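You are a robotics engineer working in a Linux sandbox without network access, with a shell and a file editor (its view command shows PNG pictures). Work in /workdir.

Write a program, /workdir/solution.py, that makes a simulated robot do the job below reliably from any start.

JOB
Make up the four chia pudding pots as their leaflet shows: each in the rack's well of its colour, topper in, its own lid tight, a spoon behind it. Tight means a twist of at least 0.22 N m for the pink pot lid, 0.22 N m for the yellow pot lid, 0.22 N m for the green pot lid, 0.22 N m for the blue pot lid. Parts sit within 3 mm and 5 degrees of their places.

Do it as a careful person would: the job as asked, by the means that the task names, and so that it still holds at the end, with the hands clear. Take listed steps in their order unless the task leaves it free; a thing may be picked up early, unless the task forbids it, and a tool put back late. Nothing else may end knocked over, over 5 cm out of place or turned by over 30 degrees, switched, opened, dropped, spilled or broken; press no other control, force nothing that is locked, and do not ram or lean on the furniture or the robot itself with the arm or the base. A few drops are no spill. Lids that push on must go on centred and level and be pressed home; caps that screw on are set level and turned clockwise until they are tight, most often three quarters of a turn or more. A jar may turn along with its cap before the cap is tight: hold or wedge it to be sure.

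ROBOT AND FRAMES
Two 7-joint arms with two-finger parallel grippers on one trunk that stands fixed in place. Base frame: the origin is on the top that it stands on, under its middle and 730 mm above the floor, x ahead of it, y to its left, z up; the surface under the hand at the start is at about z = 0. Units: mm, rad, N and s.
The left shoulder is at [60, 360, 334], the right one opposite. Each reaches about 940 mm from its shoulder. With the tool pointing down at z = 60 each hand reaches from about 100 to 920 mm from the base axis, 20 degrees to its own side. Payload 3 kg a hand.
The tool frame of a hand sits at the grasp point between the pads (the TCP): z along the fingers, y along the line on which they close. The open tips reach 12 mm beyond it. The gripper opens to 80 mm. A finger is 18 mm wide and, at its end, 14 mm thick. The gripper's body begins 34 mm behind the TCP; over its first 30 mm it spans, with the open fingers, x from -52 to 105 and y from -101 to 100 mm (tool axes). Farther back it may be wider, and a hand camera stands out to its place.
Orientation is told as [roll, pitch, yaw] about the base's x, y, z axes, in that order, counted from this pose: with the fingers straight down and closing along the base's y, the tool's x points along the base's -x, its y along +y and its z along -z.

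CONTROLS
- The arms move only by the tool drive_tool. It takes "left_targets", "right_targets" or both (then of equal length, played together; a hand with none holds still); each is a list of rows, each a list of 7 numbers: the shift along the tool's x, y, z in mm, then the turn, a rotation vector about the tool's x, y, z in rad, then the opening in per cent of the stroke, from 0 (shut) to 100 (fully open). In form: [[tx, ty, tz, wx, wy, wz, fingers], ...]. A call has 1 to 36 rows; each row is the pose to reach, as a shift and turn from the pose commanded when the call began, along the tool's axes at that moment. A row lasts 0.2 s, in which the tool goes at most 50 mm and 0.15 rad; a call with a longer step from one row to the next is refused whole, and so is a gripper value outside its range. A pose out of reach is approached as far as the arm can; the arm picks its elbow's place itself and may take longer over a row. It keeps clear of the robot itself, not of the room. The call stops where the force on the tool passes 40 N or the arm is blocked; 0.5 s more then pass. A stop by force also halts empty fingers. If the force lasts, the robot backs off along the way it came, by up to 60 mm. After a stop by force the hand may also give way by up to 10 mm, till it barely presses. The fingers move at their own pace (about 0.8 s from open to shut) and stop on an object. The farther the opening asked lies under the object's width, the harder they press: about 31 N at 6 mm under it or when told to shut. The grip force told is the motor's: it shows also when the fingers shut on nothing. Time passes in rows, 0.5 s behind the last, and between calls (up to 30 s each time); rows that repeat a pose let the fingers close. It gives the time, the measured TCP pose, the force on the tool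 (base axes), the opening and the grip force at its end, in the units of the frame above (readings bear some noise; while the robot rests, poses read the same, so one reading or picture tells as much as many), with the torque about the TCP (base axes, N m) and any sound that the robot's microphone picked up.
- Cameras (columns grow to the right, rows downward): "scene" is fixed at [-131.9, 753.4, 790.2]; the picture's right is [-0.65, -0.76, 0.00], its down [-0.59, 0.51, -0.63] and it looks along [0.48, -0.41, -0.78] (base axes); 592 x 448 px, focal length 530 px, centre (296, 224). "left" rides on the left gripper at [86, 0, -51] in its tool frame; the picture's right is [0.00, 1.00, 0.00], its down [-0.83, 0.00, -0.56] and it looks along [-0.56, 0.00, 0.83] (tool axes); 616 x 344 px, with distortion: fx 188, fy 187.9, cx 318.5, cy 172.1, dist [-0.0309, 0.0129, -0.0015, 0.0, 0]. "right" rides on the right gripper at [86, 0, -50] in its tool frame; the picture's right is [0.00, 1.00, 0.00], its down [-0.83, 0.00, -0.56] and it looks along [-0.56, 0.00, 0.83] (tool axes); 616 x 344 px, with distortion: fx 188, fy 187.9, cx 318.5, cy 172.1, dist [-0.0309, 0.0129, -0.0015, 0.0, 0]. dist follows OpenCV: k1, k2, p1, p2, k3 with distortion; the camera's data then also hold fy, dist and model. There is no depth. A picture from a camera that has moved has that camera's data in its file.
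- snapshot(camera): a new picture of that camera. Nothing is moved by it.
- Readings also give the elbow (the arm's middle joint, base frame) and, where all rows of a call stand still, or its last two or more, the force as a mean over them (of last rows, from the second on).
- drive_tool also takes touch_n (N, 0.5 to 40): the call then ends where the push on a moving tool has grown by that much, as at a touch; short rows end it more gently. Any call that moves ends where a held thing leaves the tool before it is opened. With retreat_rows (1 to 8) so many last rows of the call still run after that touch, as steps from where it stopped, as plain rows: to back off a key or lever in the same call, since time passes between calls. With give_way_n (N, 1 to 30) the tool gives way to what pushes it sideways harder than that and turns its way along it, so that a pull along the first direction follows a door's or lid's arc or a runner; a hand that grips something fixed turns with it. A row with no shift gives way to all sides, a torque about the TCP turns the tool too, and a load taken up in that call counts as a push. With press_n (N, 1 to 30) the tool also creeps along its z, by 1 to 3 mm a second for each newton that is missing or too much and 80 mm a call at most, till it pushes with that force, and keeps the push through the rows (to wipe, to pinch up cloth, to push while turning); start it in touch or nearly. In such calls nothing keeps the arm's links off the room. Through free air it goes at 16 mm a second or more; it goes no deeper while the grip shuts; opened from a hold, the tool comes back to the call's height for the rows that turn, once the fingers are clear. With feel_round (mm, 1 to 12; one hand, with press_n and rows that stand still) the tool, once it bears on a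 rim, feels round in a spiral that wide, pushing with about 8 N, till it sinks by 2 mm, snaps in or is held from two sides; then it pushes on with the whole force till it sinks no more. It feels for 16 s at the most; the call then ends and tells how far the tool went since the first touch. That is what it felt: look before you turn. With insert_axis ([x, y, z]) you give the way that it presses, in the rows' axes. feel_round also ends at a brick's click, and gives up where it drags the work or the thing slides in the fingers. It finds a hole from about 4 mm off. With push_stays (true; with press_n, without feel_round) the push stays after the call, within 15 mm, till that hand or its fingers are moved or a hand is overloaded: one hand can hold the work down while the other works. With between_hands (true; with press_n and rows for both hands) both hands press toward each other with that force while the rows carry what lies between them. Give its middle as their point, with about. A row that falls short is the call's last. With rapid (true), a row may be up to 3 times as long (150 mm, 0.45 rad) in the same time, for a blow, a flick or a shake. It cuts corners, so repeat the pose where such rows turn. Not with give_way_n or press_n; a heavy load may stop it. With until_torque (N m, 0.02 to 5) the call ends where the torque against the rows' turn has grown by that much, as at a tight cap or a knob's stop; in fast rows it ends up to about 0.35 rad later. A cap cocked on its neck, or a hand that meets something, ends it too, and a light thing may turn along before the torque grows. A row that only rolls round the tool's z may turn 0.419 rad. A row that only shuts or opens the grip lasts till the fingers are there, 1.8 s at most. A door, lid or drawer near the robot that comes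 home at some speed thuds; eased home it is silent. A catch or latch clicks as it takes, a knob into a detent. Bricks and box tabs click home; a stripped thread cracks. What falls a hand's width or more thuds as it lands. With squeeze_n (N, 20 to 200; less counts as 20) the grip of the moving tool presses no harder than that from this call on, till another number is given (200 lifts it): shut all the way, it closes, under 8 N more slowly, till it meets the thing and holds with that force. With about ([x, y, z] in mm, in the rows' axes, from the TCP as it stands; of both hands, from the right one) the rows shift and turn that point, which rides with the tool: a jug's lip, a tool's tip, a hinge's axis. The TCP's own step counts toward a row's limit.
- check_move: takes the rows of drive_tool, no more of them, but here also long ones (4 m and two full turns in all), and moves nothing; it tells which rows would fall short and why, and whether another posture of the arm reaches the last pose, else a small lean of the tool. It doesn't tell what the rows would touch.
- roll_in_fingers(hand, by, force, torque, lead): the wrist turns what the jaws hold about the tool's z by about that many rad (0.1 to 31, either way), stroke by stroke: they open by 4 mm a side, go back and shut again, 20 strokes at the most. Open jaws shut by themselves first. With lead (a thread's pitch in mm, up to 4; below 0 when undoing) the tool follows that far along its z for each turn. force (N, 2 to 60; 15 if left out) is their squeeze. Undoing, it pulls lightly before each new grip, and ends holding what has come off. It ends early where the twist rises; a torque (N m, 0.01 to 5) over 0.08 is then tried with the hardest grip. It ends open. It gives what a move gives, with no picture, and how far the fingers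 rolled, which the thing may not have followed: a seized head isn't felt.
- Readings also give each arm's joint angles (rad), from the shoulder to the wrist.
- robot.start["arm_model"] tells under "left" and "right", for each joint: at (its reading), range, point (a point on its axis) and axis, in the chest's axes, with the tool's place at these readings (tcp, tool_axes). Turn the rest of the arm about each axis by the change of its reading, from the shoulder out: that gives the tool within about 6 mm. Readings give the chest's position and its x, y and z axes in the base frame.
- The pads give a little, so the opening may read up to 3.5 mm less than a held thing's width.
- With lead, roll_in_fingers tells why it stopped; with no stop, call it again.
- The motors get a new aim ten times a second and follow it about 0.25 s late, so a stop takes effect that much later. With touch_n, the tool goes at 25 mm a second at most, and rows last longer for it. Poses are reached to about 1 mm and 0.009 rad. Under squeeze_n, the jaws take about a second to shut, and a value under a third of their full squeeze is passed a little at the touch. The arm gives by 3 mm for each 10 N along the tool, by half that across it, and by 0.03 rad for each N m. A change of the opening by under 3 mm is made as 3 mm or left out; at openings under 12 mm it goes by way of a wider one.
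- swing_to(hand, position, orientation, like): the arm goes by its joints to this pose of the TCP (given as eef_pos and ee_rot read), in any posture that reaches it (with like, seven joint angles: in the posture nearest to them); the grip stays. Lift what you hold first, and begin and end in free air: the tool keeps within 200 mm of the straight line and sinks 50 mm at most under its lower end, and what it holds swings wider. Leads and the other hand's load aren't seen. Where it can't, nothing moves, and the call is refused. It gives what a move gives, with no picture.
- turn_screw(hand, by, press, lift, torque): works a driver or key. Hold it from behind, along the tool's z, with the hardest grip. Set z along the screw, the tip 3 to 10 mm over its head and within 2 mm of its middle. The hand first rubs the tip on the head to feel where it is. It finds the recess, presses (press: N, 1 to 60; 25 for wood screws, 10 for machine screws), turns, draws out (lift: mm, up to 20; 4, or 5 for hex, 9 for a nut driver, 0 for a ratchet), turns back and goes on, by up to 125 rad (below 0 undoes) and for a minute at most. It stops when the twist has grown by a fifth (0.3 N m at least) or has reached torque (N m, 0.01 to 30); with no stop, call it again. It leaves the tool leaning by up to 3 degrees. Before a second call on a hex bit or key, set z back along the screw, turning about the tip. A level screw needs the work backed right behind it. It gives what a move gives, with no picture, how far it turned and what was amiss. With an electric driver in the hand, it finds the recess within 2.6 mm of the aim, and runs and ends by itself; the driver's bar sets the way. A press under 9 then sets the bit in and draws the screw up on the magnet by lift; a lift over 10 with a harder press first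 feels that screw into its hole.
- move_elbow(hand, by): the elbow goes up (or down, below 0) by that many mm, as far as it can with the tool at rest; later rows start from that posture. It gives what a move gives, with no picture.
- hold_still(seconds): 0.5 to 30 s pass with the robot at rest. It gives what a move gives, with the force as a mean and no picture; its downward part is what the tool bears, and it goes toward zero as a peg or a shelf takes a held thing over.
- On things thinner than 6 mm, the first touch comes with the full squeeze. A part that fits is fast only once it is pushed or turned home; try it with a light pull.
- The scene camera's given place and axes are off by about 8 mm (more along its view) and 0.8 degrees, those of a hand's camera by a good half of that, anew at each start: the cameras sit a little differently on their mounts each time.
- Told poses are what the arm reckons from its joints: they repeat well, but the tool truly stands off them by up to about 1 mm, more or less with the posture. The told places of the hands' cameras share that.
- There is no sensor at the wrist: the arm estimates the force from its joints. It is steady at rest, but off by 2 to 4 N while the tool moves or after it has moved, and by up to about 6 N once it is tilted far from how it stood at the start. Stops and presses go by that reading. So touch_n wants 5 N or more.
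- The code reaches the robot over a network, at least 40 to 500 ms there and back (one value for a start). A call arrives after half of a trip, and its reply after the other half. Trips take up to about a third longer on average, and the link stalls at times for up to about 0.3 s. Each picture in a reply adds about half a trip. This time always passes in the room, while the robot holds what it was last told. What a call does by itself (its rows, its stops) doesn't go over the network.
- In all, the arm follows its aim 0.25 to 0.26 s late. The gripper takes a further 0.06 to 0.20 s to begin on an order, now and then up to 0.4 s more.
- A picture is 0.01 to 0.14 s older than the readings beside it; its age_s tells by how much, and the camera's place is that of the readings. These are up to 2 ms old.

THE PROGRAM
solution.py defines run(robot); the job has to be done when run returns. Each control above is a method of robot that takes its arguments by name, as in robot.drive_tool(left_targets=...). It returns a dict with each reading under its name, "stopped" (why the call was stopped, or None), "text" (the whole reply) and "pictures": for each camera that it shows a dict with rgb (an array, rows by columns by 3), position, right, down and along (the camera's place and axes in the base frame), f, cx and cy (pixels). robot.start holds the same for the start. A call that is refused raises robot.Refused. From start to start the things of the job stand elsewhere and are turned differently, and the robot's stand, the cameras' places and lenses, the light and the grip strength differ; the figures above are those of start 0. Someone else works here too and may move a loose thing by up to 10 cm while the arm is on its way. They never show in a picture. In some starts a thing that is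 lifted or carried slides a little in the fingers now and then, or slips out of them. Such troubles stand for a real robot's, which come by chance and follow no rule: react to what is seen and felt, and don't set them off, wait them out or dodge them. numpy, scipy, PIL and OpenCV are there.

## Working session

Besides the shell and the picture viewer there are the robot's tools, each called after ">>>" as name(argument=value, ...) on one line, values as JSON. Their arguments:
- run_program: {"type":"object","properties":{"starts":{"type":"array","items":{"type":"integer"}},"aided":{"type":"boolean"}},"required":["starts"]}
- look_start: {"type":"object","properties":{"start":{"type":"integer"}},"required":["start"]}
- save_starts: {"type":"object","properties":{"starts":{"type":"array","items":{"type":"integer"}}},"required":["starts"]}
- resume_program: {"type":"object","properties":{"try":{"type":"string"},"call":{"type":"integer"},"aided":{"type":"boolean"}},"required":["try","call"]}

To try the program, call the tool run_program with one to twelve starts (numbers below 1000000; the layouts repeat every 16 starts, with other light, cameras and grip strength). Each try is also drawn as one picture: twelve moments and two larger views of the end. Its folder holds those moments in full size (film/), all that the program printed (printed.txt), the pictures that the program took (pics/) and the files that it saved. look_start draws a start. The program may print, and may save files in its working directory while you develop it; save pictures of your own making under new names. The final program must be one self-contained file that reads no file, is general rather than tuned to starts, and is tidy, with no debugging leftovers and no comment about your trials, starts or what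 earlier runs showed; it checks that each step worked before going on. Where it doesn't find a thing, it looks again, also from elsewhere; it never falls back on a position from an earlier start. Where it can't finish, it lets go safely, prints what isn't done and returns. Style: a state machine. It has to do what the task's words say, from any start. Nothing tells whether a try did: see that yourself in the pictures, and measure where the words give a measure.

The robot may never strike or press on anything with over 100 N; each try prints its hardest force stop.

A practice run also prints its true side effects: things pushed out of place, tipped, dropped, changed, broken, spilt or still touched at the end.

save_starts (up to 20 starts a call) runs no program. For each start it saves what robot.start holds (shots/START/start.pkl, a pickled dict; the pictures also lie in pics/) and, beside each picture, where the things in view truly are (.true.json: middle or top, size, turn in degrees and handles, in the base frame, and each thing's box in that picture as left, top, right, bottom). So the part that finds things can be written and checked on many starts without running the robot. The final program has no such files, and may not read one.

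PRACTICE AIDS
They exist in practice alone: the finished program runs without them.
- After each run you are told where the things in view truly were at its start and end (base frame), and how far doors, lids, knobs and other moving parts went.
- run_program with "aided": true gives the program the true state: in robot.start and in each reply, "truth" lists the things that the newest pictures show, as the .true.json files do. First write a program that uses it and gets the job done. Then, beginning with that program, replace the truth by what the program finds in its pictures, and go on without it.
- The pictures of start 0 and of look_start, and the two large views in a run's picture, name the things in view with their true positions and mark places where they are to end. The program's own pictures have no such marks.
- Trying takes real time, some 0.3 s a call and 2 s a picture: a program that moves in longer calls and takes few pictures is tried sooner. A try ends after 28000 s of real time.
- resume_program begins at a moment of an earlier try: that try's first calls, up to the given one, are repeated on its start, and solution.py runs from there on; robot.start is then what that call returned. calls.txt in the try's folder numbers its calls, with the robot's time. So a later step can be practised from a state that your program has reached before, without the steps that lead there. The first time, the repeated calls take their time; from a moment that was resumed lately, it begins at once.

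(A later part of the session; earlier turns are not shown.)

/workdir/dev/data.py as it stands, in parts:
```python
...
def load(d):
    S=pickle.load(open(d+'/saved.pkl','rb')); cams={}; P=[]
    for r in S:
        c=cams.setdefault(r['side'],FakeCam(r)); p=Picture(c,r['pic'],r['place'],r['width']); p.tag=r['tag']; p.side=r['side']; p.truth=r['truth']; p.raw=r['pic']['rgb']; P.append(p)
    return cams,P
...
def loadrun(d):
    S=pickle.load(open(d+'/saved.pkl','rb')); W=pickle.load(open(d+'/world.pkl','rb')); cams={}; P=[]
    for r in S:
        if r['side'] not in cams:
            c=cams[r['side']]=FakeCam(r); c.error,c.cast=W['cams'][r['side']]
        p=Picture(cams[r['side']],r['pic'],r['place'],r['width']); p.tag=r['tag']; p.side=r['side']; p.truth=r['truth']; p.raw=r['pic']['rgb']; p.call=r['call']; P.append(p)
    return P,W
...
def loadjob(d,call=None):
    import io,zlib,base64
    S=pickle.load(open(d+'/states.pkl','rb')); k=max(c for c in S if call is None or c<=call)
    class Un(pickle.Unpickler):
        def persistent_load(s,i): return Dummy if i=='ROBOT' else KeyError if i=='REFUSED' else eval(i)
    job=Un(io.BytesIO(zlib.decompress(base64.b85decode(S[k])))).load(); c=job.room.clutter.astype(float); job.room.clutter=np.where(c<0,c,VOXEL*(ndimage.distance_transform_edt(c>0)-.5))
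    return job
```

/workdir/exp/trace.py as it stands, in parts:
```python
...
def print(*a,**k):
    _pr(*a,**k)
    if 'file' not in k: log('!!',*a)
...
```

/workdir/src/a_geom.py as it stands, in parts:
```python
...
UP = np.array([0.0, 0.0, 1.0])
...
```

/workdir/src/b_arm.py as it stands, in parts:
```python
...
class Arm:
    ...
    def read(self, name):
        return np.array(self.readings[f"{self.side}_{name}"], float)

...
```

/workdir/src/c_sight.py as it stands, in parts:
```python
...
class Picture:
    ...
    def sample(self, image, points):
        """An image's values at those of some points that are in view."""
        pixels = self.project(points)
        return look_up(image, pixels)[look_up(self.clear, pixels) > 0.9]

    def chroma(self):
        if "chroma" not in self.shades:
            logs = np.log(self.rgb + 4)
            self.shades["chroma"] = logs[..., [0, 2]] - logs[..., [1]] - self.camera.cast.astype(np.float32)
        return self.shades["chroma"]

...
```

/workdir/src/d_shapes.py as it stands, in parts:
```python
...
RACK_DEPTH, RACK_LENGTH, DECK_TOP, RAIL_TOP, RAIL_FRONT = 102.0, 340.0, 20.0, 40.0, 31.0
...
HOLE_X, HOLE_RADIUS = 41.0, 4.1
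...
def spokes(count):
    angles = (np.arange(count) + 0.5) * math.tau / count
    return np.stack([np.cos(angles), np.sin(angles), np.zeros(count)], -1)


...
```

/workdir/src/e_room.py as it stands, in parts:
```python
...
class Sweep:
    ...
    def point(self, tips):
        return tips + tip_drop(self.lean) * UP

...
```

View /workdir/v/a.png

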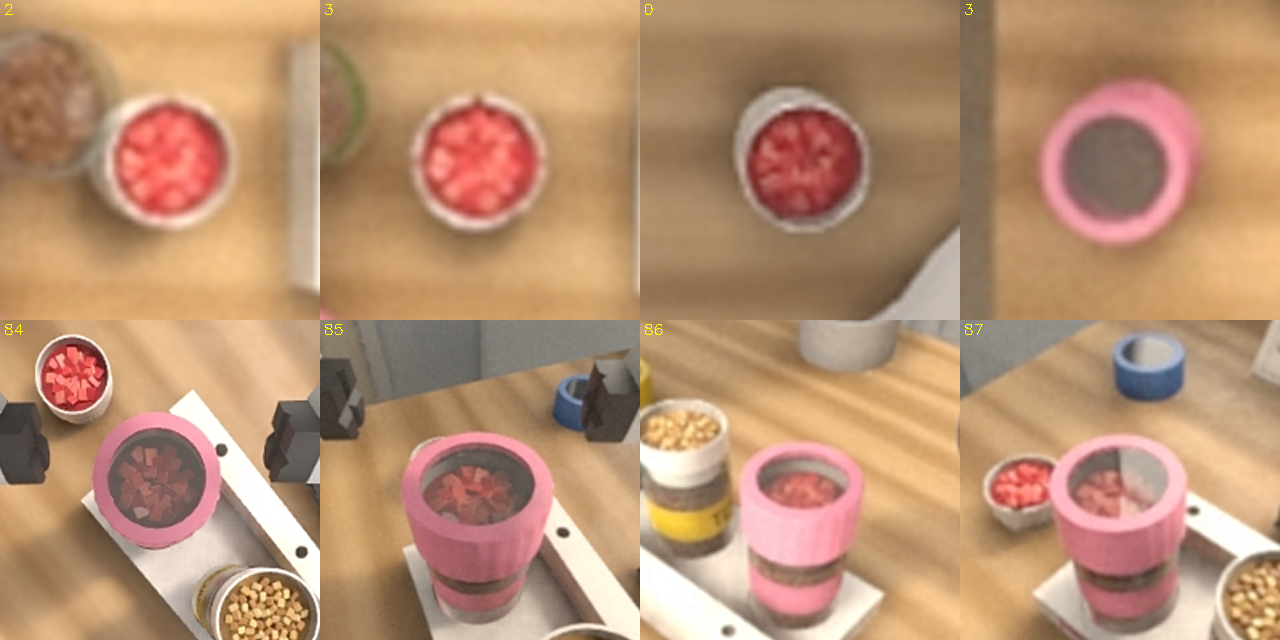

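```bash
cd /workdir && awk '/== look_round/{n++} n==2' runs/053_start1045/log.txt | sed -n '1,/^STATE/p' | grep "fit [a-z]* \(topper\|lid\|pot\)" | cut -c1-100 | head -20; cat > dev/t_cast.py <<'EOF'
exec(open('/workdir/dev/data.py').read())
np.set_printoptions(precision=2,suppress=True)
for d in sys.argv[1:]:
    P,W=loadrun(d); job=loadjob(d,min(pickle.load(open(d+'/states.pkl','rb')))); rack=job.room.rack; out=d[-4:]
    for side in ('left','right'):
        own=[p for p in P[:12] if p.side==side][:5]
        rail = rack.point(np.array([(HOLE_X, y + dy, RAIL_TOP) for y in (-86, 0, 86) for dy in range(-25, 26, 2)]))
        rgb=np.median(np.vstack([p.sample(p.rgb,rail) for p in own]),0)
        def hue(pts):
            c=np.vstack([p.sample(p.chroma(),pts) for p in own])
            if len(c)<5: return np.nan
            m=np.median(c,0); return np.degrees(np.arctan2(m[1],m[0]))
        pk=[q for q in job.room.parts if q.name=='pink lid']
        out+=' | %s rail %s cast %s pink %.0f straw %.0f'%(side[0],rgb.astype(int),own[0].camera.cast,hue(pk[0].place+27*UP+25*spokes(24)) if pk else np.nan,hue(np.vstack([q.place+18*UP+8*spokes(24) for q in job.room.parts if q.kind=='strawberry'])))
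    print(out)
EOF
python3 dev/t_cast.py runs/053* runs/052_start10[23]* 2>&1 | cut -c1-150
```

```text
   fit pink lid [232.3 367.9   0. ] d [-1.7  1.9  0. ] tilt 0.0 sup 0.49 n 272
   fit yellow lid [219.  -96.3   0. ] d [-1.  -0.3  0. ] tilt 0.0 sup 0.95 n 452
   fit yellow lid [219.  -96.4   0. ] d [ 9.  21.6  0. ] tilt 0.0 sup 0.95 n 449
   fit green lid [ 552.  -266.9    0. ] d [ 0.  -0.9  0. ] tilt 0.0 sup 0.91 n 271
   fit blue lid [486.8 322.4   0. ] d [0.8 0.4 0. ] tilt 0.0 sup 0.79 n 368
   fit yellow pot [434.8 243.4   0. ] d [ 0.8 -0.6  0. ] tilt 0.0 sup 0.45 n 127
   fit green pot [345.8 357.9   0. ] d [-0.2 -0.1  0. ] tilt 0.0 sup 0.40 n 102
   fit blue pot [ 424.9 -115.8    0. ] d [0.9 0.2 0. ] tilt 0.0 sup 0.58 n 126
   fit strawberry topper [ 330.7 -173.7    0. ] d [ 0.7 -1.7  0. ] tilt 0.0 sup 0.97 n 210
   fit strawberry topper [ 155.3 -241.5    0. ] d [-0.7 -1.5  0. ] tilt 0.0 sup 0.91 n 196
   fit strawberry topper [186.9 225.7   0. ] d [-1.1 -0.3  0. ] tilt 0.0 sup 0.94 n 270
   fit granola topper [ 330.7 -173.7    0. ] d [ 0.7 -1.7  0. ] tilt 0.0 sup 0.97 n 210
   fit granola topper [186.9 225.7   0. ] d [-1.1 -0.3  0. ] tilt 0.0 sup 0.94 n 270
   fit strawberry topper [ 330.7 -173.7    0. ] d [ 0.7 -1.7  0. ] tilt 0.0 sup 0.97 n 210
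   fit granola topper [ 330.7 -173.7    0. ] d [ 0.7 -1.7  0. ] tilt 0.0 sup 0.97 n 210
   fit green pot [346. 357.   0.] d [-0. -1.  0.] tilt 0.0 sup 0.40 n 159
   fit green pot [346.  357.8   0. ] d [-0.  -0.2  0. ] tilt 0.0 sup 0.48 n 249
1042 | l rail [161 165 171] cast [-0.02  0.04] pink -56 straw 1 | r rail [182 185 186] cast [-0.02  0.01] pink -55 straw 1
1043 | l rail [226 230 237] cast [-0.02  0.03] pink 23 straw -28 | r rail [199 211 222] cast [-0.06  0.05] pink 22 straw -53
1044 | l rail [189 195 195] cast [-0.03  0.  ] pink 20 straw 1 | r rail [193 183 175] cast [ 0.05 -0.05] pink 21 straw 0
1045 | l rail [254 254 252] cast [ 0.   -0.01] pink 9 straw -7 | r rail [250 246 235] cast [ 0.01 -0.05] pink 16 straw -2
1046 | l rail [208 203 193] cast [ 0.02 -0.05] pink 19 straw -1 | r rail [197 197 186] cast [-0.   -0.06] pink 20 straw -0
1047 | l rail [201 207 205] cast [-0.03 -0.01] pink 23 straw -52 | r rail [209 209 198] cast [-0.   -0.05] pink 24 straw -3
1048 | l rail [194 194 183] cast [ 0.   -0.06] pink 22 straw -1 | r rail [206 201 186] cast [ 0.02 -0.07] pink 21 straw -1
1049 | l rail [206 204 204] cast [0.01 0.  ] pink 21 straw 1 | r rail [174 184 189] cast [-0.06  0.03] pink 21 straw 1
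1050 | l rail [219 219 204] cast [ 0.   -0.06] pink 21 straw 0 | r rail [172 166 154] cast [ 0.04 -0.07] pink 20 straw -0
1051 | l rail [202 209 209] cast [-0.03  0.  ] pink 21 straw 1 | r rail [202 188 178] cast [ 0.07 -0.06] pink 19 straw 0
1053 | l rail [177 177 170] cast [ 0.   -0.04] pink 20 straw 0 | r rail [167 182 183] cast [-0.08  0.01] pink 20 straw 0
1054 | l rail [225 220 211] cast [ 0.02 -0.04] pink 22 straw 0 | r rail [213 208 195] cast [ 0.03 -0.06] pink 22 straw -1
1028 | l rail [218 216 208] cast [ 0.01 -0.04] pink 20 straw 0 | r rail [216 215 207] cast [ 0.   -0.03] pink 21 straw -0
1029 | l rail [192 188 176] cast [ 0.03 -0.06] pink 15 straw -3 | r rail [174 175 168] cast [-0.   -0.04] pink 14 straw -3
1030 | l rail [218 218 210] cast [ 0.   -0.04] pink 19 straw 0 | r rail [194 190 182] cast [ 0.02 -0.04] pink 19 straw 1
1032 | l rail [195 202 207] cast [-0.04  0.02] pink 21 straw 1 | r rail [173 173 172] cast [ 0. -0.] pink 21 straw 1
1033 | l rail [199 201 205] cast [-0.01  0.02] pink 19 straw -0 | r rail [194 196 195] cast [-0.01 -0.  ] pink 19 straw -0
1034 | l rail [169 167 164] cast [ 0.01 -0.02] pink 20 straw 1 | r rail [175 169 161] cast [ 0.03 -0.04] pink 21 straw 0
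1036 | l rail [246 251 236] cast [-0.01 -0.07] pink 19 straw 1 | r rail [254 253 233] cast [ 0.   -0.08] pink 18 straw 0
1037 | l rail [177 182 182] cast [-0.03 -0.  ] pink 20 straw 1 | r rail [206 215 213] cast [-0.04 -0.01] pink 21 straw 0
1038 | l rail [187 194 196] cast [-0.04  0.01] pink 20 straw 1 | r rail [209 197 188] cast [ 0.06 -0.05] pink 21 straw 1
1039 | l rail [205 208 210] cast [-0.02  0.01] pink 21 straw 1 | r rail [172 176 174] cast [-0.02 -0.01] pink 20 straw 0
```

```bash
cd /workdir && wc -l src/*.py && cat build.sh && cat src/a_geom.py src/b_arm.py src/c_sight.py
```

```text
   89 src/a_geom.py
  230 src/b_arm.py
  267 src/c_sight.py
  370 src/d_shapes.py
  370 src/e_room.py
  711 src/f_job.py
 2037 total
#!/bin/bash
# build.sh [experiment files]
cd /workdir; cat src/*.py "$@" > solution.py; python3 -c "import ast;ast.parse(open('/workdir/solution.py').read())"
"""Make up four chia pudding pots: pots into the rack, toppers in, lids tight, spoons behind.

Units are mm, rad and N, in the robot's base frame. A hand's orientation is given as a yaw about
the vertical and a lean about its closing axis (above 0 the fingers point to the camera's side).
"""
import copy
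import math
from dataclasses import dataclass, replace
from enum import Enum, auto
from itertools import islice, product

import cv2
import numpy as np
from scipy import ndimage
from scipy.spatial import Delaunay
from scipy.spatial.transform import Rotation

rad = math.radians
UP = np.array([0.0, 0.0, 1.0])
FINGERS_DOWN = np.diag([-1.0, 1.0, -1.0])


class Trouble(Exception):
    """A step did not work; the text says how."""


# ---------------------------------------------------------------------------------------------
# Geometry
# ---------------------------------------------------------------------------------------------

def vec(*values):
    return np.array(values, float)


def at_height(point, z):
    return vec(point[0], point[1], z)


def norm(v):
    return float(np.linalg.norm(v))


def unit(v):
    return v / max(norm(v), 1e-9)


def wrap(angle):
    return (angle + math.pi) % math.tau - math.pi


def ramp(value, middle, width):
    return np.clip((value - middle) / width + 0.5, 0, 1)


def heading(angle):
    return vec(math.cos(angle), math.sin(angle), 0.0)


def rot_z(a):
    c, s = math.cos(a), math.sin(a)
    return np.array([[c, -s, 0], [s, c, 0], [0, 0, 1]])


def rot_y(a):
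    c, s = math.cos(a), math.sin(a)
    return np.array([[c, 0, s], [0, 1, 0], [-s, 0, c]])


def rot_vec(w):
    return Rotation.from_rotvec(w).as_matrix()


def turn_between(a, b):
    """The rotation vector, in the axes of a, that turns orientation a into b."""
    return Rotation.from_matrix(a.T @ b).as_rotvec()


def attitude(yaw, lean=0.0):
    return rot_z(yaw) @ rot_y(lean) @ FINGERS_DOWN


def yaw_of(axes, axis=0):
    return math.atan2(axes[1, axis], axes[0, axis])


def yaw_and_lean(axes):
    yaw = math.atan2(-axes[0, 1], axes[1, 1])
    return yaw, math.atan2(-axes[:, 2] @ heading(yaw), -axes[2, 2])


# ---------------------------------------------------------------------------------------------
# Arms
# ---------------------------------------------------------------------------------------------

UPPER_ARM, FOREARM, FOREARM_BEND = 326.6, 392.8, 0.2116
WRIST_TO_TCP, WRIST_OFFSET = 207.0, 88.0
WRIST_NEAREST, WRIST_FARTHEST, ELBOW_ROOM, MOST_INTRUSION = 209.0, 705.0, 340.0, 140.0
ROLL_RANGE = (-3.45, 1.9)
HOME_BEARING, HOME_JOINTS = rad(60), [-1.05, -0.8, 0.0, 2.6, 0.0, 1.35, 0.0]
ROW_SHIFT, ROW_TURN, ROWS_PER_CALL = 40.0, 0.13, 36
FULL_OPENING, TOUCH, STIFFNESS = 80.0, 7.0, 2.6

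# A finger in two parts, as corners (outward from the pad's face, along the tool's z).
FINGER_PARTS = (((0, 13), (15, 13), (0, -10), (15, -10)), ((3, -8), (16, -6), (28, -21), (28, -37), (12, -37)))


def straight(start, end, shift=ROW_SHIFT):
    """The poses, a row apart, that lead from one (point, axes) pose to another."""
    (p0, a0), (p1, a1) = start, end
    w = turn_between(a0, a1)
    n = max(1, math.ceil(norm(p1 - p0) / shift), math.ceil(norm(w) / ROW_TURN))
    return [(p0 + (p1 - p0) * k / n, a0 @ rot_vec(w * k / n)) for k in range(1, n + 1)]


class Arm:
    """One arm: its last readings, what it can reach, and its moves."""

    def __init__(self, robot, side):
        self.robot, self.side = robot, side
        self.readings = robot.start
        self.shoulder = vec(*robot.start["chest position"]) + robot.start["arm_model"][side]["point"][0]
        self.outward = 1 if side == "left" else -1
        self.home = at_height(self.shoulder + 320 * heading(self.outward * HOME_BEARING), 400)
        self.opening = self.width
        self.camera = Camera(self)

    def read(self, name):
        return np.array(self.readings[f"{self.side}_{name}"], float)

    @property
    def place(self):
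        return self.read("eef_pos")

    @property
    def axes(self):
        return Rotation.from_euler("xyz", self.read("ee_rot")).as_matrix() @ FINGERS_DOWN

    @property
    def pose(self):
        return self.place, self.axes

    @property
    def width(self):
        return float(self.read("grip_width"))

    @property
    def force(self):
        return self.read("ft_force")

    def bearing(self, point):
        return math.atan2(point[1] - self.shoulder[1], point[0] - self.shoulder[0])

    def radius(self, point):
        return norm(point[:2] - self.shoulder[:2])

    def swivel(self, point, yaw):
        """The yaw relative to the arm's bearing, on the turn that the last joint can make."""
        middle = self.outward * sum(ROLL_RANGE) / 2
        return middle + wrap(yaw - self.bearing(point) - middle)

    def margin(self, point, axes):
        """How far inside the reach a pose lies with the elbow up, in mm; below 0 it is outside."""
        along = axes[:, 2]
        flange = point - WRIST_TO_TCP * along - self.shoulder
        forearm = ahead = unit(at_height(flange, 0))
        for _ in range(4):
            offset = unit(forearm - (forearm @ along) * along)
            offset *= math.copysign(1, offset @ np.cross(along, np.cross(UP, ahead)))
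            wrist = flange - WRIST_OFFSET * offset
            span = norm(wrist)
            cosine = (FOREARM ** 2 + span ** 2 - UPPER_ARM ** 2) / (2 * FOREARM * span)
            dip = math.acos(np.clip(cosine, -1, 1)) - FOREARM_BEND - math.asin(wrist[2] / span)
            forearm = math.cos(dip) * unit(at_height(wrist, 0)) - math.sin(dip) * UP
        roll = self.outward * math.atan2(-offset @ axes[:, 1], -offset @ axes[:, 0])
        middle, half = sum(ROLL_RANGE) / 2, (ROLL_RANGE[1] - ROLL_RANGE[0]) / 2
        bend = math.atan2(forearm @ offset, forearm @ along)
        return min(span - WRIST_NEAREST, WRIST_FARTHEST - span, MOST_INTRUSION - self.intrusion(point, axes),
                   100 * (half - abs(wrap(roll - middle))), 100 * (bend + 0.4), 100 * (2.95 - bend))

    def intrusion(self, point, axes):
        """How far the wrist is inside the room that is best left to the other arm's shoulder."""
        wrist = point - WRIST_TO_TCP * axes[:, 2]
        return max(0.0, ELBOW_ROOM - norm((wrist - self.shoulder * (1, -1, 1))[:2]))

    def within_reach(self, point, axes):
        """The point, moved along its radius toward the middle of the reach as far as needed."""
        step = heading(self.bearing(point)) * math.copysign(6, 500 - self.radius(point))
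        tries = [point + k * step for k in range(40)]
        return next((moved for moved in tries if self.margin(moved, axes) > 4), point)

    def arc(self, start, point, yaw, lean, height, lane):
        """Poses that lead from a pose up to a height, round the shoulder, and down to a point.

        With a lane the hand goes to that x first, and keeps to it while it crosses and turns.
        """
        place, (yaw0, lean0) = start[0], yaw_and_lean(start[1])
        swivel0 = self.swivel(place, yaw0)
        if norm(place - self.place) < 1:
            roll = self.outward * self.read("joint angles")[6]
            swivel0 = roll + wrap(swivel0 - roll)
        first = vec(self.bearing(place), self.radius(place), max(height, place[2]), swivel0, lean0)
        last = vec(self.bearing(point), self.radius(point), max(height, point[2]), self.swivel(point, yaw), lean)
        level = []
        for share in np.linspace(0, 1, 41):
            bearing, radius, z, swivel, tilt = first + (last - first) * (ramp(share, 0.5, 0.6) if lane else share)
            axes = attitude(bearing + swivel, tilt)
            passed = at_height(self.shoulder + radius * heading(bearing), z)
            if lane:
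                passed[0] += (lane - passed[0]) * min(1.0, 5 * share, 5 * (1 - share))
            level.append((self.within_reach(passed, axes), axes))
        across = level[:1]
        for pose, following in zip(level[1:], level[2:] + [None]):
            if following is None or len(straight(across[-1], following)) > 1:
                across += straight(across[-1], pose)
        return straight(start, level[0]), across[1:], straight(level[-1], (point, attitude(yaw, lean)))

    def rows(self, poses):
        """Poses as rows, whose turns run on smoothly beyond half a turn."""
        place, axes = self.pose
        percent = float(np.clip(100 * self.opening / FULL_OPENING, 0, 100))
        rows, last = [], np.zeros(3)
        for point, turned in poses:
            turn = turn_between(axes, turned)
            last = min((turn + k * math.tau * unit(turn) for k in (0, -1, 1)), key=lambda w: norm(w - last))
            rows.append([*map(float, axes.T @ (point - place)), *map(float, last), percent])
        return {f"{self.side}_targets": rows}

    def can_follow(self, before, way, after):
        some = way[::-math.ceil(len(way) / (ROWS_PER_CALL - len(before) - len(after)))][::-1]
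        return "fall short" not in self.robot.check_move(**self.rows([*before, *some, *after]))["text"]

    def send(self, poses, **options):
        self.readings = self.robot.drive_tool(**self.rows(poses), **options)
        return self.readings["stopped"]

    def follow(self, poses, **options):
        """Go through (point, axes) poses. Gives the reason if the arm was stopped on the way."""
        left = poses[:1] + [row for pair in zip(poses, poses[1:]) for row in straight(*pair)] + poses[-1:]
        while left:
            rows = straight(self.pose, left[0]) + left[1:]
            rows, left = rows[:ROWS_PER_CALL], rows[ROWS_PER_CALL:]
            stopped = self.send(rows, **options)
            if not stopped and not self.is_at(*rows[-1], 6, 0.08):
                stopped = self.send(straight(self.pose, rows[-1]) + rows[-1:], **options)
            if stopped:
                return stopped
            if not self.is_at(*rows[-1], 6, 0.08):
                raise Trouble(f"the {self.side} arm cannot go on")
        return None

    def is_at(self, point, axes, shift, turn):
        return norm((self.place - point) * (1, 1, 0.5)) < shift and norm(turn_between(self.axes, axes)) < turn

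    def move(self, poses):
        stopped = self.follow(poses)
        if stopped:
            raise Trouble(f"the {self.side} arm was stopped on its way ({stopped})")

    def move_to(self, point, axes=None):
        self.move([(point, self.axes if axes is None else axes)])

    def settle_at(self, point, axes, shift=0.5):
        for _ in range(3):
            if not self.is_at(point, axes, shift, 0.016 * shift):
                self.move_to(point, axes)

    def feel_to(self, point, axes, touch=TOUCH):
        """Go gently toward a point. Tells whether something was met on the way."""
        return bool(self.follow(straight(self.pose, (point, axes), 4.5), touch_n=touch))

    def is_barred(self, point, axes, touch=TOUCH):
        """Feel toward a point. Tells whether something is in the way: one touch may be the joints' friction."""
        for _ in range(3):
            last = self.place
            if not self.feel_to(point, axes, touch) or norm(self.place - point) < 2.5:
                return False
        return norm(self.place - last) < 2 or self.feel_to(point, axes, touch)

    def stay(self, rows, **options):
        return self.send([self.pose] * rows, **options)

    def pressing(self, push):
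        """The options of a call in which the tool presses straight down."""
        return {"press_n": push, "insert_axis": [float(value) for value in self.axes.T @ -UP]}

    def ease_off(self):
        """Take back the way by which the arm has given under a downward push."""
        if self.force[2] > 4:
            self.send([(self.place + (self.force[2] - 2) / STIFFNESS * UP, self.axes)] * 2)

    def spin(self, angle, **options):
        """Turn about the vertical through the TCP. Gives the reason if the turn was stopped."""
        place, axes = self.pose
        count = math.ceil(abs(angle) / ROW_TURN)
        return self.send([(place, rot_z(angle * k / count) @ axes) for k in range(1, count + 1)], **options)

    def travel(self, way):
        """Follow a route, and bring the elbow back up if it has wandered to the side."""
        self.move(way)
        if abs(self.read("joint angles")[2]) > 0.3:
            self.readings = self.robot.move_elbow(hand=self.side, by=300)

    def swing_home(self):
        """Rise and go by the joints to the parking place, into a posture with the elbow up."""
        self.move_to(self.within_reach(at_height(self.place, max(self.place[2], 300)), self.axes))
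        self.readings = self.robot.swing_to(hand=self.side, position=self.home.tolist(), like=HOME_JOINTS,
                                            orientation=[0.0, 0.0, self.bearing(self.home)])

    def set_opening(self, opening):
        self.opening = opening
        self.stay(2)

    def close_on(self, width, name):
        self.set_opening(0)
        if abs(self.width - width) > 3:
            raise Trouble(f"the fingers closed to {self.width:.0f} mm instead of on the {name}")



# ---------------------------------------------------------------------------------------------
# Pictures
# ---------------------------------------------------------------------------------------------

# Hue ranges (degrees) and least strengths of the colours, in the plane of log(R/G) and log(B/G).
HUES = {"pink": (11, 50, 0.22), "yellow": (-100, -71, 0.55), "green": (-170, -110, 0.25),
        "blue": (105, 160, 0.25), "red": (-14, 11, 0.45), "brown": (-70, -30, 0.17), "rose": (-3, 50, 0.22)}


def look_up(image, pixels):
    """The image's values at pixels (an array of any shape, by 2), interpolated."""
    flat = pixels.reshape(-1, 2).astype(np.float32)
    padded = np.zeros((len(flat) // 512 + 1, 512, 2), np.float32)
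    padded.reshape(-1, 2)[:len(flat)] = flat
    values = cv2.remap(image, padded, None, cv2.INTER_LINEAR, borderMode=cv2.BORDER_REPLICATE)
    return values.reshape(-1, *image.shape[2:])[:len(flat)].reshape(pixels.shape[:-1] + image.shape[2:])


def told_pose(data):
    return vec(*data["position"]), np.array([data["right"], data["down"], data["along"]], float).T


class Camera:
    """A hand's camera: its told seat on the tool, the error of that seat, and its colour cast."""

    def __init__(self, arm):
        self.arm = arm
        place, axes = told_pose(arm.robot.start["pictures"][arm.side])
        self.seat = arm.axes.T @ (place - arm.place), arm.axes.T @ axes
        self.error = np.zeros(6)
        self.cast = np.zeros(2)

    def snap(self):
        arm = self.arm
        return Picture(self, arm.robot.snapshot(camera=arm.side)["pictures"][arm.side], arm.place, arm.width)


class Picture:
    def __init__(self, camera, data, tool_place, opening):
        self.camera, self.tool_place, self.opening = camera, tool_place, opening
        _, self.told_axes = told_pose(data)
        self.tool_axes = self.told_axes @ camera.seat[1].T
        self.told_place = tool_place + self.tool_axes @ camera.seat[0]
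        self.focal = vec(data["f"], data.get("fy", data["f"]))
        self.centre = vec(data["cx"], data["cy"])
        self.distortion = vec(*data.get("dist", np.zeros(5)))
        self.rgb = cv2.GaussianBlur(np.asarray(data["rgb"], np.float32), (0, 0), 0.6)
        self.renew()

    @property
    def eye(self):
        return self.told_place + self.told_axes @ self.camera.error[:3]

    def project(self, points, error=None):
        """Pixels of points; those behind the camera or far to its side land outside the picture."""
        error = self.camera.error if error is None else error
        local = (points - self.told_place - self.told_axes @ error[:3]) @ (self.told_axes @ rot_vec(error[3:]))
        depth = np.maximum(local[..., 2], np.hypot(local[..., 0], local[..., 1]) / 2.6 + 1e-6)
        x, y = local[..., 0] / depth, local[..., 1] / depth
        k1, k2, p1, p2, k3 = self.distortion
        r2 = x * x + y * y
        gain = 1 + r2 * (k1 + r2 * (k2 + r2 * k3))
        return self.centre + self.focal * np.stack([x * gain + 2 * p1 * x * y + p2 * (r2 + 2 * x * x),
                                                    y * gain + p1 * (r2 + 2 * y * y) + 2 * p2 * x * y], -1)

    def hide(self, points):
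        """Leave out of account the part of the picture that a convex body covers."""
        hull = cv2.convexHull(self.project(points).round().astype(np.int32))
        cv2.fillConvexPoly(self.clear, hull, 0)
        cv2.polylines(self.clear, [hull], True, 0, 5 if self.camera.error.any() else 25)

    def renew(self):
        """Begin afresh with the camera as it is now known, leaving out only the hand."""
        self.shades = {}
        self.clear = np.zeros(self.rgb.shape[:2], np.float32)
        self.clear[3:-24, 3:-3] = 1
        for side in (-1, 1):
            for joint in FINGER_PARTS:
                corners = np.array([(x, side * (self.opening / 2 + y), z) for x in (-12, 12) for y, z in joint])
                self.hide(self.tool_place + corners @ self.tool_axes.T)

    def sample(self, image, points):
        """An image's values at those of some points that are in view."""
        pixels = self.project(points)
        return look_up(image, pixels)[look_up(self.clear, pixels) > 0.9]

    def chroma(self):
        if "chroma" not in self.shades:
            logs = np.log(self.rgb + 4)
            self.shades["chroma"] = logs[..., [0, 2]] - logs[..., [1]] - self.camera.cast.astype(np.float32)
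        return self.shades["chroma"]

    def shade(self, name):
        """A map, from 0 to 1, of how well each pixel shows a colour."""
        if name not in self.shades:
            red, blue = np.moveaxis(self.chroma(), -1, 0)
            strength = np.hypot(red, blue)
            if name == "grey":
                shade = 1 - ramp(strength, 0.2, 0.2)
            elif name == "slate":
                shade = ramp(blue - red, -0.05, 0.4) * ramp(-strength, -0.45, 0.2)
            elif name == "light":
                shade = np.log(self.rgb.min(-1) + 4) / math.log(260)
            else:
                low, high, least = HUES[name]
                hue = np.degrees(np.arctan2(blue, red))
                shade = ramp(hue, low, 6) * ramp(-hue, -high, 6) * ramp(strength, least, 0.12)
            self.shades[name] = shade.astype(np.float32)
        return self.shades[name]

    def edges_near(self, pixels, normals, cue, reach):
        """Along each normal, the way to the edge at which the cue ends, and whether there is one."""
        step, side = 0.5, 4
        ways = np.arange(-reach - step * side, reach + step * (side + 0.5), step)
        probes = pixels[:, None] + normals[:, None] * ways[None, :, None]
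        colours = look_up(self.rgb, probes)
        inner, here, outer = slice(None, -2 * side), slice(side, -side), slice(2 * side, None)
        if cue == "white":
            level = colours.min(-1)
            slope = np.maximum(-np.gradient(level, step, axis=1), 0)[:, here]
            gate = ramp(slope / (level.max(1, keepdims=True) + 10), 0.04, 0.04)
            gate *= look_up(self.shade("grey"), probes)[:, 2:-2 * side + 2] * 0.7 + 0.3
        elif cue == "ridge":
            level = colours.min(-1)
            slope = np.maximum(level[:, here] - (level[:, inner] + level[:, outer]) / 2, 0)
            gate = ramp((level[:, here] - np.maximum(level[:, inner], level[:, outer])) / (level[:, here] + 10), 0.02, 0.08)
            gate *= look_up(self.shade("grey"), probes)[:, here] * 0.7 + 0.3
        else:
            slope = np.linalg.norm(np.gradient(colours, step, axis=1), axis=-1)[:, here]
            if cue == "any":
                gate = ramp(slope / (colours.max((1, 2))[:, None] + 10), 0.05, 0.05)
            else:
                shade = look_up(self.shade(cue), probes)
                gate = np.maximum(shade[:, inner] - shade[:, outer], 0)
        peaks = np.zeros_like(slope)
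        peaks[:, 1:-1] = (slope[:, 1:-1] >= slope[:, :-2]) & (slope[:, 1:-1] > slope[:, 2:])
        merit = peaks * gate * np.sqrt(slope) * (1 - 0.5 * (ways[here] / reach) ** 2)
        rows, best = np.arange(len(pixels)), np.clip(merit.argmax(1), 1, merit.shape[1] - 2)
        before, top, after = slope[rows, best - 1], slope[rows, best], slope[rows, best + 1]
        fine = np.clip((after - before) / (2 * (2 * top - before - after) + 1e-6), -0.5, 0.5)
        return ways[here][best] + step * fine, (merit[rows, best] > 0) & (gate[rows, best] > 0.25)


# ---------------------------------------------------------------------------------------------
# Fitting shapes to pictures
# ---------------------------------------------------------------------------------------------

@dataclass
class Edge:
    """Points of an outline, the way it runs, the side on which its cue is seen, and that cue."""
    points: np.ndarray
    along: np.ndarray
    inward: np.ndarray
    cue: str

    def where(self, keep):
        return Edge(self.points[keep], self.along[keep], self.inward[keep], self.cue)

    def moved(self, shift, axes=np.eye(3)):
        return Edge(self.points @ axes.T + shift, self.along @ axes.T, self.inward @ axes.T, self.cue)


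@dataclass
class Fit:
    place: np.ndarray
    axes: np.ndarray
    count: int
    sought: int
    camera_error: np.ndarray

    @property
    def support(self):
        return self.count / max(self.sought, 1)

    def holds(self, support, count=20):
        return self.support >= support and self.count >= count

    @property
    def tilt(self):
        return math.acos(np.clip(self.axes[2, 2], -1, 1))


def trace(outline, picture, place, axes, error, reach):
    """Find a shape's outline near where it is expected: points, pixels found, normals, number sought."""
    points, found, normals, sought = [np.zeros((0, 3))], [np.zeros((0, 2))], [np.zeros((0, 2))], 0
    for edge in outline(axes.T @ (picture.eye - place)):
        pixels, ahead, inside = (picture.project(place + (edge.points + shift) @ axes.T, error)
                                 for shift in (0, 0.2 * edge.along, 0.2 * edge.inward))
        normal = (ahead - pixels)[:, ::-1] * (1, -1)
        normal /= np.linalg.norm(normal, axis=1, keepdims=True) + 1e-9
        normal *= np.where((normal * (inside - pixels)).sum(1, keepdims=True) > 0, -1, 1)
        seen = look_up(picture.clear, pixels) > 0.5
        if seen.any():
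            way, good = picture.edges_near(pixels[seen], normal[seen], edge.cue, reach)
            points.append(edge.points[seen][good])
            found.append((pixels[seen] + way[:, None] * normal[seen])[good])
            normals.append(normal[seen][good])
            sought += seen.sum()
    return np.vstack(points), np.vstack(found), np.vstack(normals), sought


def fit_shape(outline, pictures, place, axes, spread, reaches=(6, 4, 2.5, 2), yaw=0.0, calibrate=False):
    """Fit a shape's pose, and on request the camera's error, to the edges in some pictures.

    spread tells how far the shape may be from the guess, in the base's axes turned by yaw: along
    x, y and z, then in its turns about these.
    """
    sigmas = np.concatenate([spread, vec(6, 6, 6, 0.012, 0.012, 0.012) * calibrate])
    free, frame = np.flatnonzero(sigmas), rot_z(yaw)

    def state(values, picture):
        change = values * sigmas
        return place + frame @ change[:3], rot_vec(frame @ change[3:6]) @ axes, picture.camera.error + change[6:]

    def misses(values):
        parts = []
        for picture, (points, found, normals, _) in zip(pictures, traces):
            at, turned, error = state(values, picture)
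            parts.append(((picture.project(at + points @ turned.T, error) - found) * normals).sum(1))
        return np.concatenate(parts)

    values = np.zeros(12)
    for reach in reaches:
        traces = [trace(outline, picture, *state(values, picture), reach) for picture in pictures]
        for scale in (reach / 3, reach / 4, reach / 5):
            miss = misses(values)
            slopes = np.array([(misses(values + 1e-3 * np.eye(12)[k]) - miss) / 1e-3 for k in free])
            weighted = slopes / (1 + (miss / scale) ** 2)
            values[free] -= np.linalg.solve(weighted @ slopes.T + np.eye(len(free)), weighted @ miss + values[free])
    close = int((np.abs(misses(values)) < 0.8).sum())
    at, turned, error = state(values, pictures[-1])
    return Fit(at, turned, close, sum(sought for *_, sought in traces), error)


def search(shape, pictures, centre, half_size, z=0.0, count=4):
    """The poses, best first, in which a shape's template matches the pictures seen as plans."""
    cell, band, rim = 2.0, 5.0, 190.0 if len(shape.turns) > 1 else 40.0
    xs, ys = (np.arange(-half - rim, half + rim + 1, cell) + middle for half, middle in zip(half_size, centre))
    ground = np.stack([*np.meshgrid(xs, ys, indexing="ij"), np.full((len(xs), len(ys)), z)], -1)
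    around = np.stack(np.meshgrid(*[np.arange(-rim, rim + 1, cell)] * 2, indexing="ij"), -1)
    plans, scores = {}, []
    for turn in shape.turns:
        score = 0
        for cue, height, outside in shape.template(*np.moveaxis(around @ rot_z(turn)[:2, :2], -1, 0)):
            if (cue, height) not in plans:
                plans[cue, height] = mean_plan(pictures, cue, ground + height * UP)
            inner, outer = (outside < 0) & (outside > -band), (outside >= 0) & (outside < band)
            score += cv2.filter2D(plans[cue, height], -1, inner / inner.sum() - outer / outer.sum())
        scores.append(score)
    skip = int(rim / cell)
    scores, ground = np.array(scores)[:, skip:-skip, skip:-skip], ground[skip:-skip, skip:-skip]
    best = scores.max(0)
    peaks = np.argwhere((best == ndimage.maximum_filter(best, 15)) & (best > 0.01))
    peaks = sorted(map(tuple, peaks), key=lambda peak: -best[peak])[:count]
    return [(ground[i, j], rot_z(shape.turns[scores[:, i, j].argmax()])) for i, j in peaks]


def mean_plan(pictures, cue, points):
    """A cue's mean at level points over the pictures that show them, the nearer counting more."""
    total = weights = 0
    for picture in pictures:
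        pixels = picture.project(points)
        weight = look_up(picture.clear, pixels) * (300 / np.linalg.norm(points - picture.eye, axis=-1)) ** 2
        total, weights = total + weight * look_up(picture.shade(cue), pixels), weights + weight
    return (total / (weights + 1e-6)).astype(np.float32)
```

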